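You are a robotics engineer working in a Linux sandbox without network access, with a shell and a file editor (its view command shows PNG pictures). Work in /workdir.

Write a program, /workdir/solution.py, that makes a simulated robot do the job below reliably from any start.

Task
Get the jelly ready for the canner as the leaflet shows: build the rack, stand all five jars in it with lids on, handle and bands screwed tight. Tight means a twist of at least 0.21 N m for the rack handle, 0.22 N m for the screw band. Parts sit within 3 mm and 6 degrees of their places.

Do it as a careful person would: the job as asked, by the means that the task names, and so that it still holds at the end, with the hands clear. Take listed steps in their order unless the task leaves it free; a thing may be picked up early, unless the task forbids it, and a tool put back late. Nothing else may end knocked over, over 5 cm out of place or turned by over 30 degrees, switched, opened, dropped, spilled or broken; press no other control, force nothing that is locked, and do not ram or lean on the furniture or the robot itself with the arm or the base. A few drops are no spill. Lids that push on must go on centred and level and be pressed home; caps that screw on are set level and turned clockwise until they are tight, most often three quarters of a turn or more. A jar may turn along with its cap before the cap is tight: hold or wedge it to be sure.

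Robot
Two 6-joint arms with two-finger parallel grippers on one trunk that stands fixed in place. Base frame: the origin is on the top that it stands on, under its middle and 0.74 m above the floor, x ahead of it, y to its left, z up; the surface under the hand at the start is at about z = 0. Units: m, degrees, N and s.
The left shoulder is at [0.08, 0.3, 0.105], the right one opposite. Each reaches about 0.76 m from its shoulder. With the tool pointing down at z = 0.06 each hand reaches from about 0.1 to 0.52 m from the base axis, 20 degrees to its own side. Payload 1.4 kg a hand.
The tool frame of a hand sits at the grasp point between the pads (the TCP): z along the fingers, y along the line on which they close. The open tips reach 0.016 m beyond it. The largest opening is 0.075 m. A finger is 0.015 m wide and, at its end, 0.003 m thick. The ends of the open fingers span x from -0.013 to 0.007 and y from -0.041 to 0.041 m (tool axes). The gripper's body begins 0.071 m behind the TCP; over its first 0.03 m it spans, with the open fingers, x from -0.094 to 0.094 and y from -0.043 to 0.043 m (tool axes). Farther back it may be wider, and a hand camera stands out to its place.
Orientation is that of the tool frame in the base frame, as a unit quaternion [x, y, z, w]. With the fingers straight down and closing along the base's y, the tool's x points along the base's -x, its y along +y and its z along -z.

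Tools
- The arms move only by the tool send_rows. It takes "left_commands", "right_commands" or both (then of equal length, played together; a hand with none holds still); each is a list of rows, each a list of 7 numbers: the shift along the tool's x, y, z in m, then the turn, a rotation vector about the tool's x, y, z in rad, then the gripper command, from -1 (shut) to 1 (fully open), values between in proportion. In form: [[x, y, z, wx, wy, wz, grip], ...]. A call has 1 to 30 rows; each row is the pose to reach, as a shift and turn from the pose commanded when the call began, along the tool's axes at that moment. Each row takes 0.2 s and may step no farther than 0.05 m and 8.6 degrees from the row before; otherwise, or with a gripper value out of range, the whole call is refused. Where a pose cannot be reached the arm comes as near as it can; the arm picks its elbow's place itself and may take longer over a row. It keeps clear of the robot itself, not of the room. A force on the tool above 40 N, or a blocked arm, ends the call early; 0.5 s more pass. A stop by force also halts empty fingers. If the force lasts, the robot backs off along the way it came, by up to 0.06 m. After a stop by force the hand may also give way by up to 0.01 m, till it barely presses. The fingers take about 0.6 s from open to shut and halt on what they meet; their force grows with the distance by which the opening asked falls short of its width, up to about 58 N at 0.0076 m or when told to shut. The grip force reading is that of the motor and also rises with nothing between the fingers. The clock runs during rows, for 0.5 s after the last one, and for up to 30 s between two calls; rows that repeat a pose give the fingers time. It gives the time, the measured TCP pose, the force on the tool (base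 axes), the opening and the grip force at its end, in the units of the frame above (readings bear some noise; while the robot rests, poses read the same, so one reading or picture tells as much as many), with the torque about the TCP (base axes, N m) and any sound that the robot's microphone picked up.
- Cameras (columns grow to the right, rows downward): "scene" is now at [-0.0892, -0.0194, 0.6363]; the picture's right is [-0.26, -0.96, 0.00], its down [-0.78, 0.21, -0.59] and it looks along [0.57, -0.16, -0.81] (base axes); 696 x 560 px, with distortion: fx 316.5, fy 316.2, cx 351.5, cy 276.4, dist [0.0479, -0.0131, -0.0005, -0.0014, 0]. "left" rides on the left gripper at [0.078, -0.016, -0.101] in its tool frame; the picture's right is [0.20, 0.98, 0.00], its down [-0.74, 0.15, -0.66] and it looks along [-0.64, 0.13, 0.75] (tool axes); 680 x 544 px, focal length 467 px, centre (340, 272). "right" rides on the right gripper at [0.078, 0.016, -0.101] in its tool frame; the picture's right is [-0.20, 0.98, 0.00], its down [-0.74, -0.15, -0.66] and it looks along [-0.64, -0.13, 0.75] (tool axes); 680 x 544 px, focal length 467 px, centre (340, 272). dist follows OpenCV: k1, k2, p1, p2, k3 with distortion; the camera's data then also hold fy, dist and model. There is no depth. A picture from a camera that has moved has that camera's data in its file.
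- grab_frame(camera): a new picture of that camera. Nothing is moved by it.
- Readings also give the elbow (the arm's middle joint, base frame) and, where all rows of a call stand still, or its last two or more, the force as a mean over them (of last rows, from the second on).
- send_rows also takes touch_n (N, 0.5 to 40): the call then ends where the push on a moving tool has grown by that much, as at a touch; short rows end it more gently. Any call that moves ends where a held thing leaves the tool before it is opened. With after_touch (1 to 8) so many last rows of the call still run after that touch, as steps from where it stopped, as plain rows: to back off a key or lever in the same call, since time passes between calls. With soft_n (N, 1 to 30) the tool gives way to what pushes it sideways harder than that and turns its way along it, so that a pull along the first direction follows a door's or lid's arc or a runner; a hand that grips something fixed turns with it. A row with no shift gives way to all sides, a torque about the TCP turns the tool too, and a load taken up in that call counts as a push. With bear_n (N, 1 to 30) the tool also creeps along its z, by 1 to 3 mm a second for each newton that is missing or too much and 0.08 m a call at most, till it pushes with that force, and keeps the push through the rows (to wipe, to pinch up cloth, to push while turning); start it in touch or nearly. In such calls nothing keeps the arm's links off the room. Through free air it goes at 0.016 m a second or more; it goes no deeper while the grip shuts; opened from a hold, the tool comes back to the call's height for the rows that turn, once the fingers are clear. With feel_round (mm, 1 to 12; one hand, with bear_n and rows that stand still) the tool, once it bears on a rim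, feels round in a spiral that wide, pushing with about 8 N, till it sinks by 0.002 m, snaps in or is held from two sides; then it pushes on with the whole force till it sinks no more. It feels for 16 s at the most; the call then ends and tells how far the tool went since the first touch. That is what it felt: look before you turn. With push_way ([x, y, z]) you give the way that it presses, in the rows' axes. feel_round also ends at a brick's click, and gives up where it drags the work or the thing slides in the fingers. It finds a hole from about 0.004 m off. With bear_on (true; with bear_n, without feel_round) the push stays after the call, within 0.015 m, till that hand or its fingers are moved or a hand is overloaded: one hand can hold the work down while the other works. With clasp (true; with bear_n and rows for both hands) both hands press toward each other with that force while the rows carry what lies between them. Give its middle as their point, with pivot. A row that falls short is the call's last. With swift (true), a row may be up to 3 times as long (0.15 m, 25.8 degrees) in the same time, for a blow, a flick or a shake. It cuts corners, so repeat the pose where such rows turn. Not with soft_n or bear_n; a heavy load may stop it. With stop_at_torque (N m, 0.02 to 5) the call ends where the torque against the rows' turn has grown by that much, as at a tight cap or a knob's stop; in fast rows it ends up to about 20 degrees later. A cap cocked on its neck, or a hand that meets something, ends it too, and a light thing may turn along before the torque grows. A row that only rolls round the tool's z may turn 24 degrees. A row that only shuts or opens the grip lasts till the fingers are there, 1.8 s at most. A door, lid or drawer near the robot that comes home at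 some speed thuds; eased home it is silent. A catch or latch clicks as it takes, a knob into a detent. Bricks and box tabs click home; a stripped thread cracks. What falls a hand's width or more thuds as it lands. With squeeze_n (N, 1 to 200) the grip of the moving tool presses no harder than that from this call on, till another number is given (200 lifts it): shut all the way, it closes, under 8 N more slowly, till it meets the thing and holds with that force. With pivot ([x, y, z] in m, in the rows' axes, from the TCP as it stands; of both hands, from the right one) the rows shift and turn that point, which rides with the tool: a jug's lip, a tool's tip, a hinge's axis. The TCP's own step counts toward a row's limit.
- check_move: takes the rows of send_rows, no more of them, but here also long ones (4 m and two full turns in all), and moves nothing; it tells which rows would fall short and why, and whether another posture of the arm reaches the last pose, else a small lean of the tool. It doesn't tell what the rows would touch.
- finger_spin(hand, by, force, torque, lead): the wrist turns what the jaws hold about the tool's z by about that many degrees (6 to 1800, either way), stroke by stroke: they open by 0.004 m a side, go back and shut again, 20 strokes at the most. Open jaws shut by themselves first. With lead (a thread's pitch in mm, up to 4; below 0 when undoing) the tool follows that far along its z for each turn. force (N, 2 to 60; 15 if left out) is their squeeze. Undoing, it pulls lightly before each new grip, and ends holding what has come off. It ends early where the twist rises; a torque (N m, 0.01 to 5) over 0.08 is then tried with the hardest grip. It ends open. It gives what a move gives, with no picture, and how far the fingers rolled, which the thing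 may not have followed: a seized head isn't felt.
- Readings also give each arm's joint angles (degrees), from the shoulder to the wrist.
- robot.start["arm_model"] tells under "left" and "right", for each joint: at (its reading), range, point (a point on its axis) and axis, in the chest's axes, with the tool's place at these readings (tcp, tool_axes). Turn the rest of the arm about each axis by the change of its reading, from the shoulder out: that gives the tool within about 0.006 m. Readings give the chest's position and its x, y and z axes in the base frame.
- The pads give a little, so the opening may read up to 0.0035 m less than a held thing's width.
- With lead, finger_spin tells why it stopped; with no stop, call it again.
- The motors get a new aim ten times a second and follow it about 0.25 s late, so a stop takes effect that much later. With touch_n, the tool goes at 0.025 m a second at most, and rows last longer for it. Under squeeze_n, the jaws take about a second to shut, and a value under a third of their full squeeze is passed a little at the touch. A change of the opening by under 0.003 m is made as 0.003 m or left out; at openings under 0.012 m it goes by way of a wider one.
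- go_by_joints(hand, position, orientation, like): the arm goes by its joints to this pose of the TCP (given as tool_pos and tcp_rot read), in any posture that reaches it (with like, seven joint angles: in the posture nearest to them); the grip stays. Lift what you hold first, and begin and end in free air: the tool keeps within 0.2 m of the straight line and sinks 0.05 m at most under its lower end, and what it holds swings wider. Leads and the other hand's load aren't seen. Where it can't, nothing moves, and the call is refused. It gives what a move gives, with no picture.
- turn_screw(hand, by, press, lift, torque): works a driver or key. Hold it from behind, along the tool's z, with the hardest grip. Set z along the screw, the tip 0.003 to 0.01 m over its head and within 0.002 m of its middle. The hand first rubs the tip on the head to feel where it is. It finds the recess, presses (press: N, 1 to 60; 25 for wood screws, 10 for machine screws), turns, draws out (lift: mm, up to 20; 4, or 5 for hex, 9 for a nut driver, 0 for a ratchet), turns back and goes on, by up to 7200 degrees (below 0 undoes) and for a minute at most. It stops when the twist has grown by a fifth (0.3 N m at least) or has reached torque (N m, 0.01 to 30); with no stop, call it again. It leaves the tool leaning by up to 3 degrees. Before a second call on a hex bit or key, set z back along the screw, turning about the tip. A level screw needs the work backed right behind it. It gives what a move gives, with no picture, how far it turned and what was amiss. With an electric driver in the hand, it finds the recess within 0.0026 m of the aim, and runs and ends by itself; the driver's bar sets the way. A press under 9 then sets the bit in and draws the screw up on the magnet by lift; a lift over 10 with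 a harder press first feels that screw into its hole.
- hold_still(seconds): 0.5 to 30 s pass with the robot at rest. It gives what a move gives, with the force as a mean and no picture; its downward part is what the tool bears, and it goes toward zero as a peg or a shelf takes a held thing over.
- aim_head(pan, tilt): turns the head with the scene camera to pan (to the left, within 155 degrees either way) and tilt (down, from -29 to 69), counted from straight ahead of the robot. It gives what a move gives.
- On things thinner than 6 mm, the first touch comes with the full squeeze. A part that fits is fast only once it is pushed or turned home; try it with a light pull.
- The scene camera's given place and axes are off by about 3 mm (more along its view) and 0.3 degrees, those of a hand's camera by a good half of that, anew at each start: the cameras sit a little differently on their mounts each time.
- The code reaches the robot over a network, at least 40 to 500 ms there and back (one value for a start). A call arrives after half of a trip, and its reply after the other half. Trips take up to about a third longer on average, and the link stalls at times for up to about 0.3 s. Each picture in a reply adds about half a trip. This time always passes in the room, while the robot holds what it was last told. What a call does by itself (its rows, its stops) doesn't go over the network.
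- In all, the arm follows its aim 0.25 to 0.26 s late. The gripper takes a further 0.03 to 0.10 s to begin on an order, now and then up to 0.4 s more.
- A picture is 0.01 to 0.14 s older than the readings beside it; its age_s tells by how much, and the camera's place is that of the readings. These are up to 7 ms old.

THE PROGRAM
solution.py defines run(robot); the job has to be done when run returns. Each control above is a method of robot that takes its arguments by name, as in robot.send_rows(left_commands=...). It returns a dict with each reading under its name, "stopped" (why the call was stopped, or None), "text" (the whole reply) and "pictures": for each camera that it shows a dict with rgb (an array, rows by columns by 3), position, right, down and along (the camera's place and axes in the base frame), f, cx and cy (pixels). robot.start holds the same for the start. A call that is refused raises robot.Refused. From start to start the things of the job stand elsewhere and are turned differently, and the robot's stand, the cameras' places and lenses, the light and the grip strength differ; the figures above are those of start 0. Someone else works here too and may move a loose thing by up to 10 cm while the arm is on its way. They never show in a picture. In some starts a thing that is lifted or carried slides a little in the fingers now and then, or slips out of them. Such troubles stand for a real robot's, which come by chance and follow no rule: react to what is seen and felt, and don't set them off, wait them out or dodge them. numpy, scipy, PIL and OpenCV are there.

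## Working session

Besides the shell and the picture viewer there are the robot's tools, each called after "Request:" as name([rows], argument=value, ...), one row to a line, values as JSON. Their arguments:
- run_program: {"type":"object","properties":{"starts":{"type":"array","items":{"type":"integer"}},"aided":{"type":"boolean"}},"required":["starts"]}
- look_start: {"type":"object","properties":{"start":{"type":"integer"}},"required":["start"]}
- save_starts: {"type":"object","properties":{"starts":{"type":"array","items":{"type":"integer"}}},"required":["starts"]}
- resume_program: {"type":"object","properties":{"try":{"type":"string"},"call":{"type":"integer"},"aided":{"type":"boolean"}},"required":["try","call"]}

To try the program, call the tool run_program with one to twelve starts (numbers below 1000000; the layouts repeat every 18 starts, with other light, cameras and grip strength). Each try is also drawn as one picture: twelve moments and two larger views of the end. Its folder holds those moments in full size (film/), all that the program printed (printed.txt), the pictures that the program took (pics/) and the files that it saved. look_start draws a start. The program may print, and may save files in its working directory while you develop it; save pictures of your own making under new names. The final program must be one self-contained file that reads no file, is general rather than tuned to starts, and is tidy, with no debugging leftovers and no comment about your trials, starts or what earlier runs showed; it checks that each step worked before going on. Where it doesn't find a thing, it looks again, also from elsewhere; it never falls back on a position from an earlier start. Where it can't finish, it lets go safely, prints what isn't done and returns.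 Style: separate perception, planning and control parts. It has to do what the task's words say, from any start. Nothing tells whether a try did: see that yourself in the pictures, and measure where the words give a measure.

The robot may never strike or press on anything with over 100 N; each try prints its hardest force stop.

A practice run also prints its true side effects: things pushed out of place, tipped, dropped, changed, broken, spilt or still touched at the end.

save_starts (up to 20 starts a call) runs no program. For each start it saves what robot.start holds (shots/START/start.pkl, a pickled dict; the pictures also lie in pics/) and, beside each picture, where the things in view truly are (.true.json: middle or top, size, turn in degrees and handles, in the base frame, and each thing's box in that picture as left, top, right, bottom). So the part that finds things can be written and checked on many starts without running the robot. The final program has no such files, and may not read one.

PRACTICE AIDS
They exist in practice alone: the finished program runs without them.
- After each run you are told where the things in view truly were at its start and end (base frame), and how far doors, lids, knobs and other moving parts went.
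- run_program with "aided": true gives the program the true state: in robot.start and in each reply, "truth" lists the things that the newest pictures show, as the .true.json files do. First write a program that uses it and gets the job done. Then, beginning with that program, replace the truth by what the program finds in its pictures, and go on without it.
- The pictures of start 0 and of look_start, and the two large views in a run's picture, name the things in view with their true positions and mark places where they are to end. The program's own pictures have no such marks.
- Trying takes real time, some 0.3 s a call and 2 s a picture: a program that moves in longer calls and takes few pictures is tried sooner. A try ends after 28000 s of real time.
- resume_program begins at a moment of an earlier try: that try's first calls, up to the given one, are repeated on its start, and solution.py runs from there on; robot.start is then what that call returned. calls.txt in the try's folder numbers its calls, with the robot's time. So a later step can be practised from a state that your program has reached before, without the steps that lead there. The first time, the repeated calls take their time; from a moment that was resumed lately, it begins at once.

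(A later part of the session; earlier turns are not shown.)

```bash
cd /workdir && cp -r dev/src dev/src_045 && cat dev/build.sh && wc -l dev/src/* && dev/build.sh && python3 dev/lint.py | tail -30; cat dev/watch.py
```

```text
#!/bin/bash
# build.sh [final | extra.py]
cd /workdir/dev
if [ "$1" = final ]; then cat src/*.py | grep -v '#dev$' > ../solution.py; else cat src/*.py watch.py $1 > ../solution.py; fi
python3 -m py_compile ../solution.py && python3 -m pyflakes ../solution.py 2>/dev/null | head -20
    16 dev/src/00_head.py
   159 dev/src/10_kin.py
   207 dev/src/20_view.py
   247 dev/src/21_fit.py
    38 dev/src/22_hand.py
   155 dev/src/23_parts.py
    93 dev/src/24_survey.py
   243 dev/src/25_world.py
   267 dev/src/26_close.py
   217 dev/src/30_room.py
   285 dev/src/31_plan.py
   255 dev/src/40_arm.py
   347 dev/src/41_hand.py
   372 dev/src/50_job.py
  2901 total
unused globals []
unused local outline {'eye'}
long lines [621, 638, 829, 926, 1020, 1023, 1081, 1245, 1266, 1450, 1755, 1763, 1789, 1814, 1834, 2430, 2509, 2908, 2914, 2917, 2919, 2920, 2921, 2922, 2923, 2926, 2932, 2933, 2946, 2947, 2958]

# ---- development only ----
import pickle, time, traceback
np.set_printoptions(precision=2, suppress=True, linewidth=220)
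TRUE_NAMES = {'jar': 'jelly', 'sealed jar': 'jelly'}
class Watch:
    log = []; truth = []; t = 0; ncall = 0; npic = 0; job = None; lines = []; t0 = time.time(); marks = []; t0sim = 0; span = 4200; most = 14
def _fmt(k, v):
    if k in ('truth', 'truth2'):
        kind, F = v; name = kind if isinstance(kind, str) else TRUE_NAMES.get(kind.name, kind.name)
        c = F[:3, 3] if isinstance(kind, str) else Part(kind, F).middle
        ts = sorted([t for t in Watch.truth if name in t['name']], key=lambda t: distance(t['centre'], c))[:1]
        return ''.join('T[%s %+.0f,%+.0f z%.0f y%d t%d]' % (name[:3], *((np.array(t['centre']) - c)[:2] * 1e3), 1e3 * t['foot_top_z'][0], t['yaw'], t['tilt']) for t in ts)
    if k == 'hop':
        held = inverse(v.tool) @ v.frame
        return '%s grip%d lean%.0f from %s to %s %s cost %.1f q%s' % (v.side, v.part.kind.grips.index(v.grip), np.degrees(np.arctan2(-held[0, 2], -held[2, 2])), _fmt('', v.frame), v.spot.place, _fmt('', v.spot.frame), v.cost, np.degrees(solve_joints(v.side, v.tool)).round().astype(int))
    if k == 'world':
        return ' '.join('%s%s(%.0f,%.0f)' % (p.kind.name[0], '' if p.upright else '_', *p.middle[:2] * 1e3) for p in v.loose)
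    if k == 'trace': return ' < '.join('%s:%d' % (f.name, f.lineno) for f in traceback.extract_tb(__import__('sys').exc_info()[2])[::-1])
    if isinstance(v, np.ndarray) and v.shape == (4, 4): return '(%.0f,%.0f,%.1f t%.0f)' % (*v[:3, 3] * 1e3, np.degrees(np.arccos(np.clip(v[2, 2], -1, 1))))
    if isinstance(v, np.ndarray) and v.shape == (6,) and k in ('moved', 'miss', 'off'): return '%s=(%.1f %.1f %.1f|%.1f %.1f %.1f)' % (k, *v[:3] * 1e3, *np.degrees(v[3:]))
    if isinstance(v, np.ndarray): return '%s=[%s]' % (k, ' '.join(('%.1f' if np.abs(v).max() > 2 else '%.2f') % x for x in v.ravel()))
    return '%s=%.2f' % (k, v) if isinstance(v, float) else '%s=%s' % (k, v)
def note(*words, **kw):
    line = '%5.0f #%d p%d ' % (Watch.t, Watch.ncall, Watch.npic) + ' '.join(words) + ' ' + ' '.join(_fmt(k, v) for k, v in kw.items())
    Watch.lines.append(line)
    if Watch.job:
        with open('notes.txt', 'a') as f: f.write(line + '\n')
def dump_world(w):
    P = lambda p: (p.kind.name, p.frame.copy(), p.sure)
    return dict(mats=w.mats, leaflet=w.leaflet, rack=w.rack, cloth=w.cloth, pucks=list(w.pucks), loose=[P(p) for p in w.loose], ghosts=[P(p) for p in w.ghosts],
                placed={(k.name, p): f for (k, p), f in w.placed.items()}, tight={(k.name, p) for k, p in w.tight}, sealed=set(w.sealed), upset={k.name for k in w.upset})
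class Cap(Exception): pass
class Spy:
    def __init__(s, robot): s._r = robot; s.start = robot.start; s.Refused = robot.Refused
    def __getattr__(s, name):
        f = getattr(s._r, name)
        def g(**kw):
            if Watch.t - Watch.t0sim > Watch.span or Watch.job.setbacks > Watch.most: raise Cap()
            r = f(**kw); Watch.ncall += 1; Watch.t = r.get('t', Watch.t)
            if r.get('truth') is not None: Watch.truth = r['truth']
            if r.get('sound'): note('SOUND', str(r['sound']))
            if r.get('pictures'):
                Watch.npic += 1; job = Watch.job
                Watch.log.append(dict(npic=Watch.npic, ncall=Watch.ncall, t=Watch.t, truth=r.get('truth'), pic={c: {k: v for k, v in p.items() if k != 'rgb'} for c, p in r['pictures'].items()}, world=dump_world(job.world),
                    state={side: dict(tool=h.tool, q=h.q, cam=h.tool @ h.model.mount, width=h.width, values=h.model.values, cargo=h.cargo and (h.cargo.kind.name, h.cargo.frame.copy(), h.cargo.kind is SEALED_JAR)) for side, h in job.hands.items()}))
                if Watch.npic % 20 == 0: pickle.dump(Watch.log, open('log.pkl', 'wb'))
            return r
        return g
def watch(job):
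    Watch.job = job; job.link.robot = Spy(job.link.robot)
_run = run
def run(robot):
    try: _run(robot)
    except Cap: print('CAP', Watch.job.world.undone())
    finally:
        pickle.dump(Watch.log, open('log.pkl', 'wb')); print('t=%.0f calls=%d pics=%d real=%.0f cpu=%.0f' % (Watch.t, Watch.ncall, Watch.npic, time.time() - Watch.t0, time.process_time()))
```

```bash
cd /workdir && cat dev/src/50_job.py
```

```text
# ---------------------------------------------------------------------------
# The job
# ---------------------------------------------------------------------------

ATTEMPTS, MOST_SETBACKS = 6, 40    # for one step in a row, and in all
FREE_RUN, MOST_RUN = np.radians([1100, 2400])    # turning of the handle: till it may get tight, and at most
MOST_WRINGS = 12    # strokes on a band while the other hand holds the jar
RUN_DOWN = np.radians(450)    # what a band takes from the top of its thread to the lid


class Job:
    def __init__(self, robot):
        self.link, self.world = Link(robot), World()
        self.hands = {side: Hand(self.link, side, self.world) for side in SIDES}
        self.head_home = self.head = tuple(robot.start['head pan, tilt'])
        self.setbacks = 0
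        self.shunned = Counter()    # extra costs of the grasps that have failed

    @property
    def planner(self):
        return Planner(self.world, {side: hand.model for side, hand in self.hands.items()}, self.shunned)

    def use(self, side):
        """One hand, with the other out of its way."""
        self.hands[opposite(side)].park()
        return self.hands[side]

    # Looking about

    def head_view(self, pan=0, tilt=0):
        aim = self.head_home[0] + pan, min(self.head_home[1] + tilt, 68)
        if aim != self.head:
            self.head = aim
            self.link.call('aim_head', pan=aim[0], tilt=aim[1])
        view = View(self.link.picture('scene'))
        hide_robot(view, self.hands.values())
        return view

    def head_views(self):
        yield from (self.head_view(*aim) for aim in ((0, 0), (30, 8), (-30, 8), (0, -15)))

    def hand_views(self, side, tools, room):
        self.hands[side].opening = FULL_OPENING
        for tool in tools:
            if self.hands[side].mover.crowding(tool, room)[0] < 2:
                self.use(side).go(tool, room)
                yield self.hands[side].look()

    def rack_views(self):
        """Views of the rack by the nearer hand."""
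        middle = self.world.rack[:3, 3]
        side = min(SIDES, key=lambda side: distance(BASES[side], middle))
        yield from self.hand_views(side, plate_lookouts(self.hands[side].model, middle), Room(self.world.columns()))

    def all_views(self):
        """Views of the table, the likeliest to show something new first."""
        heads = self.head_views()
        for chosen, count in ((slice(1), 1), (slice(1, None), 3)):
            for hand in self.hands.values():
                hand.park()
            yield from itertools.islice(heads, count)
            for side, hand in self.hands.items():
                yield from self.hand_views(side, list(lookouts(hand.model))[chosen], Room(self.world.columns()))
        yield from self.rack_views()

    def search(self, kinds):
        """Looks about till no part of these kinds is missing."""
        world, views = self.world, self.all_views()
        for kind in kinds:
            if kind.paint and kind in world.upset and world.missing(kind) and (near := list(self.rack_views())):
                world.note_fallen(find_fallen(near, world, kind))
        while any(map(world.missing, kinds)) and (view := next(views, None)):
            world.update(view)
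            note('survey', world=world)  #dev
        world.unsought -= set(kinds)
        for kind in kinds:
            if not world.lying_about(kind):
                world.pardon(kind)

    def find_rack(self):
        """Looks afresh where the rack stands and how it is turned. Returns the view that showed it."""
        for hand in self.hands.values():
            hand.park()
        self.world.follow_plate(self.head_view())
        for view in self.rack_views():
            if locate_rack(view, self.world, wide=True) is not None:
                return view
        raise Setback("the rack doesn't show")

    # Getting ready

    def clear_view(self):
        """Lifts the hands and swings the arms aside."""
        for swing in (0, 1):
            for hand in self.hands.values():
                q = solve_joints(hand.side, parked(hand.side)) * (swing, 1, 1, 1, 1, 1)
                hand.drive(hand.q, q, 5 + 9 * swing)

    def find_table(self):
        for view in self.head_views():
            if self.world.find_furniture(view):
                self.world.update(view)
                note('survey', world=self.world)  #dev
                return
        raise Setback("the rack plate, the mats or the leaflet don't show")

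    def calibrate(self):
        """Finds out, by looking at the plate in several postures, where the hands and their cameras truly are."""
        middle, sightings, guesses = self.world.rack[:3, 3], [], {}
        room = Room([(outline, radius + 0.015, height + 0.025) for outline, radius, height in self.world.columns()])
        for side, hand in self.hands.items():
            views, count = [], len(sightings)
            for view in self.hand_views(side, plate_lookouts(hand.model, middle), room):
                views.append(view)
                if sighting := sight_plate(view, middle):
                    read = solve_joints(side, view.told @ inverse(camera_mount(side)))
                    sightings.append(dict(side=side, read=read, ways=hand.ways.copy(), plate=sighting[0]))
            hand.go(parked(side), room)
            if len(sightings) < count + 4 or (mount := find_mount(side, views)) is None:
                self.find_table()
                raise Setback(f"the {side} hand's camera doesn't show the plate and the fingers well enough")
            guesses[side] = ArmModel(side, mount, hand.model.home)
        models, plate, errors = calibrate(sightings, guesses, middle)
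        note('calibrated', errors=errors * 1e3, moved=(plate[:2, 3] - middle[:2]) * 1e3, truth=('plate', plate))  #dev
        if errors.max() > 0.004:
            self.find_table()
            raise Setback('the sightings of the plate disagree')
        for side, hand in self.hands.items():
            hand.model = models[side]
        self.world.rack = plate @ RACK_ON_PLATE

    # The steps of the leaflet

    def install(self, kind):
        """Gets one more part of a kind into the rack, by way of resting spots if need be."""
        world = self.world
        for _ in range(5):
            if kind not in world.unsought:
                world.update(self.head_view())
            if kind in world.unsought or not world.lying_about(kind):
                self.search([kind])
            if (hop := self.planner.next_hop(kind, world.open_places(kind))) is None:
                world.doubt(kind)
                raise Setback(f'no {kind.name} is within reach')
            note('HOP', kind.name, hop=hop)  #dev
            hand, hop.part.frame, place = self.use(hop.side), hop.frame, hop.spot.place
            with self.trying(kind, hop.side, hop.lean):
                hand.take(hop.part, hop.grip, hop.tool)
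                hand.lift()
                if place is None:
                    hand.set_down(hop.spot)
                else:
                    hand.put_in(place, self.planner.seat_room(kind, place))
                    return self.check_seat(hand.look(), kind, place)
        raise Setback(f'the {kind.name} gets no nearer to its place')

    @contextmanager
    def trying(self, *grasp_key):
        """Makes a grasp less likely to be chosen again if what is done with it fails."""
        try:
            yield
        except Setback:
            self.shunned[grasp_key] += 0.6
            raise

    def check_seat(self, view, kind, place):
        """Makes sure that a part sits well in the rack. One that doesn't counts as loose again."""
        world = self.world
        off = measure_seated(view, world, kind, place)
        if off is None and kind not in (SPACER, JAR, SEALED_JAR):
            offs = (measure_seated(view, world, kind, place) for view in self.rack_views())
            off = next((off for off in offs if off is not None), None)
        note('SEATED', kind.name, place=place, off=off, truth=(kind, world.rack @ world.seat(kind, place)), truth2=(JAR if kind in (LID, BAND) else 'plate', world.rack @ world.seat(kind, place)))  #dev
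        if not sits_well(kind, off) and not (kind is HANDLE and off is not None):
            world.unseat(kind, place)
            raise Setback(f"the {kind.name} doesn't sit well")

    def reach_for(self, kind, place):
        """Brings a hand to a part in the rack that is to be turned.

        Returns the hand, the part, the tool's pose in its frame and the angle of a stroke."""
        part = Part(kind, self.world.rack @ self.world.placed[kind, place])
        if (turning := self.planner.turning(kind, place, part.frame)) is None:
            raise Setback(f'no room to turn the {kind.name}')
        side, tool, angle = turning
        note('TURNING', side, deg=np.degrees(angle), q=np.degrees(solve_joints(side, tool)))  #dev
        hand = self.use(side)
        hand.opening = kind.grips[0].width + TURNING_PLAY
        hold = inverse(part.frame) @ tool
        for back in (0.025, 0.01):
            hand.go(backed(part.frame @ hold, back))
            if not hand.sight(part, place):
                hand.retreat()
                self.check_seat(hand.look(), kind, place)
                raise Setback(f"the {kind.name} doesn't show in its place")
        return hand, part, hold, angle

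    def tighten_handle(self, place):
        """Screws the handle down, feeling for the twist, and bearing on the plate so that it doesn't turn along."""
        hand, part, hold, angle = self.reach_for(HANDLE, place)
        for _ in range(int(MOST_RUN / angle)):
            self.world.handle_turn += angle
            near_end = self.world.handle_turn > FREE_RUN
            halts = np.linspace(0, angle, int(angle / 0.18) + 2 if near_end else 3)[1:]
            if hand.stroke(part, hold, halts, 14 if near_end else 6):
                note('HANDLE TIGHT', total=np.degrees(self.world.handle_turn))  #dev
                self.world.tight.add((HANDLE, place))
                hand.retreat(0.025)
                off = measure_seated(self.find_rack(), self.world, DIVIDER, place)
                note('SEATED clamped', off=off, truth=(DIVIDER, self.world.rack), truth2=('plate', self.world.rack))  #dev
                return
            hand.sight(part, place)
        raise Setback("the handle doesn't get tight")

    def run_down(self, place):
        """Screws a band down as far as it goes before the jar turns along, and makes sure that it has caught."""
        hand, part, hold, angle = self.reach_for(BAND, place)
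        count, high = int(np.ceil(RUN_DOWN / angle)), part.frame[2, 3]
        for _ in range(count):
            hand.stroke(part, hold, [RUN_DOWN / count], 8)
            hand.sight(part, place)
        note('RUN DOWN', high=1e3 * high, now=1e3 * part.frame[2, 3], truth=(BAND, part.frame))  #dev
        if part.frame[2, 3] > min(high - 0.002, BAND.seat):
            hand.seize(part, BAND.grips[0], part.frame @ hold)
            del self.world.placed[BAND, place]
            if not hand.jar_follows(place):
                raise Setback("the band hasn't caught its thread")
        self.world.seal(place, part.frame)
        if hand.cargo:
            hand.let_go()

    def tighten_band(self, place):
        """Lifts a jar by its band, tightens that while the other hand holds the glass, and stands the jar back."""
        world = self.world
        jar = Part(SEALED_JAR, world.rack @ world.placed[SEALED_JAR, place])
        room = self.planner.seat_room(SEALED_JAR, place)
        for side, lean, tool in self.planner.lifts(place)[:5]:
            if meeting := self.planner.meeting(side, inverse(tool) @ jar.frame, room):
                break
        else:
            raise Setback('the hands find no place to meet')
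        note('LIFT', side, lean=lean, q=np.degrees(solve_joints(side, tool)), meet=meeting[0] @ inverse(tool) @ jar.frame)  #dev
        twister, holder = self.use(side), self.hands[opposite(side)]
        with self.trying(SEALED_JAR, side, lean):
            twister.take(jar, SEALED_JAR.grips[0], tool, (0.03,))
            del world.placed[SEALED_JAR, place]
            twister.lift()
            twister.go(meeting[0])
            jar = self.hold_glass(holder, twister, meeting[1])
            hold = inverse(twister.cargo.frame)
            for _ in range(MOST_WRINGS):
                tight = twister.wring(holder)
                twister.grip_afresh(holder, jar, hold)
                if tight:
                    break
            else:
                raise Setback("the band doesn't get tight")
            world.tight.add((SEALED_JAR, place))
            self.withdraw(holder)
            twister.put_in(place, room)
        self.check_seat(twister.look(), SEALED_JAR, place)

    def hold_glass(self, holder, carrier, hold):
        """Grips the jar that the other hand carries. Returns the jar as it is then."""
        carrier.see_cargo()
        jar = Part(SEALED_JAR, carrier.carried)
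        holder.opening = GLASS_GRIP.opening
        holder.go(backed(jar.frame @ hold, APPROACH), self.room_beside(carrier))
        for back in (APPROACH / 2, 0):
            if (seen := locate_carried(holder.look(), carrier, jar.frame)) is not None:
                jar.frame = seen
            if back:
                holder.move(backed(jar.frame @ hold, back))
        holder.close_on(jar, GLASS_GRIP, jar.frame @ hold, GLASS_GRIP.squeeze)
        return Part(SEALED_JAR, carrier.carried)

    def room_beside(self, hand):
        return Room(self.world.columns(), hand.mover.body(hand.tool, hand.q))

    def withdraw(self, hand):
        """Takes an empty hand away from whatever it is at, and parks it."""
        if travel(hand.tool, parked(hand.side)) > 0.08:
            if hand.opening < hand.width - 0.003:
                hand.press(0)
                hand.open(min(hand.width + 0.02, FULL_OPENING))
            hand.retreat(APPROACH)
            hand.go(parked(hand.side), self.room_beside(self.hands[opposite(hand.side)]))

    # Setbacks

    def recover(self):
        """Sets down what a hand still holds and gets both arms out of the way."""
        for hand in self.hands.values():
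            if hand.cargo and hand.opening:
                hand.shut(hand.grip.squeeze)
            if hand.cargo and not hand.holds(hand.grip):
                self.world.drop(Part(hand.cargo.kind, hand.carried))
                hand.cargo, hand.load = None, 0.0
        for hand in sorted(self.hands.values(), key=lambda hand: hand.cargo is not None):
            if hand.cargo:
                with suppress(Setback):
                    hand.lift()
                if (spot := self.planner.nearest_rest(hand.side, hand.cargo, hand.grip)) is None:
                    raise Setback(f'no room to set the {hand.cargo.kind.name} down')
                hand.set_down(spot)
            self.withdraw(hand)

    def clear_up(self):
        """Recovers, if need be by putting a cargo down where it is. Returns whether the hands are clear."""
        if any(self.attempt(self.recover) for _ in range(3)):
            return True
        for hand in self.hands.values():
            if hand.cargo:
                self.attempt(hand.abandon)
        return self.persist(self.recover)

    def attempt(self, step, *arguments):
        """Tries a step. Returns whether it has worked."""
        try:
            step(*arguments)
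        except Setback as setback:
            self.setbacks += 1
            print(f'Setback: {setback}.')
            note('SETBACK', str(setback), trace=True)  #dev
            return False
        return True

    def persist(self, step):
        return any(self.attempt(step) for _ in range(ATTEMPTS))

    def steps_left(self):
        """The steps that can be taken now, in the leaflet's order."""
        screwing = {HANDLE: self.tighten_handle, BAND: self.run_down, SEALED_JAR: self.tighten_band}
        for kind in (SEALED_JAR, *KINDS):
            yield from ((screwing[kind], place) for place in self.world.not_tight(kind))
            if self.world.open_places(kind):
                yield self.install, kind

    def take_steps(self):
        """Takes step after step, leaving out those that keep failing. Returns whether the robot can go on."""
        failures = Counter()
        while step := next((step for step in self.steps_left() if failures[step] < ATTEMPTS), None):
            if self.attempt(*step):
                del failures[step]
                continue
            failures[step] += 1
            if self.setbacks > MOST_SETBACKS or not self.clear_up():
                return False
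            if failures[step] % 2 == 0:
                self.attempt(self.find_rack)
        return True

    def work(self):
        self.clear_view()
        if self.persist(self.find_table) and self.persist(self.calibrate):
            self.attempt(self.search, KINDS)
            if self.take_steps():
                self.take_steps()

    def finish(self):
        """Lets go, clears the hands and says what is left undone."""
        if self.world.rack is not None:
            self.clear_up()
        undone = self.world.undone()
        print('Not done: ' + '; '.join(undone) + '.' if undone else 'The rack is built and all five jars are sealed.')


def run(robot):
    job = Job(robot)
    watch(job)  #dev
    job.attempt(job.work)
    job.finish()
```

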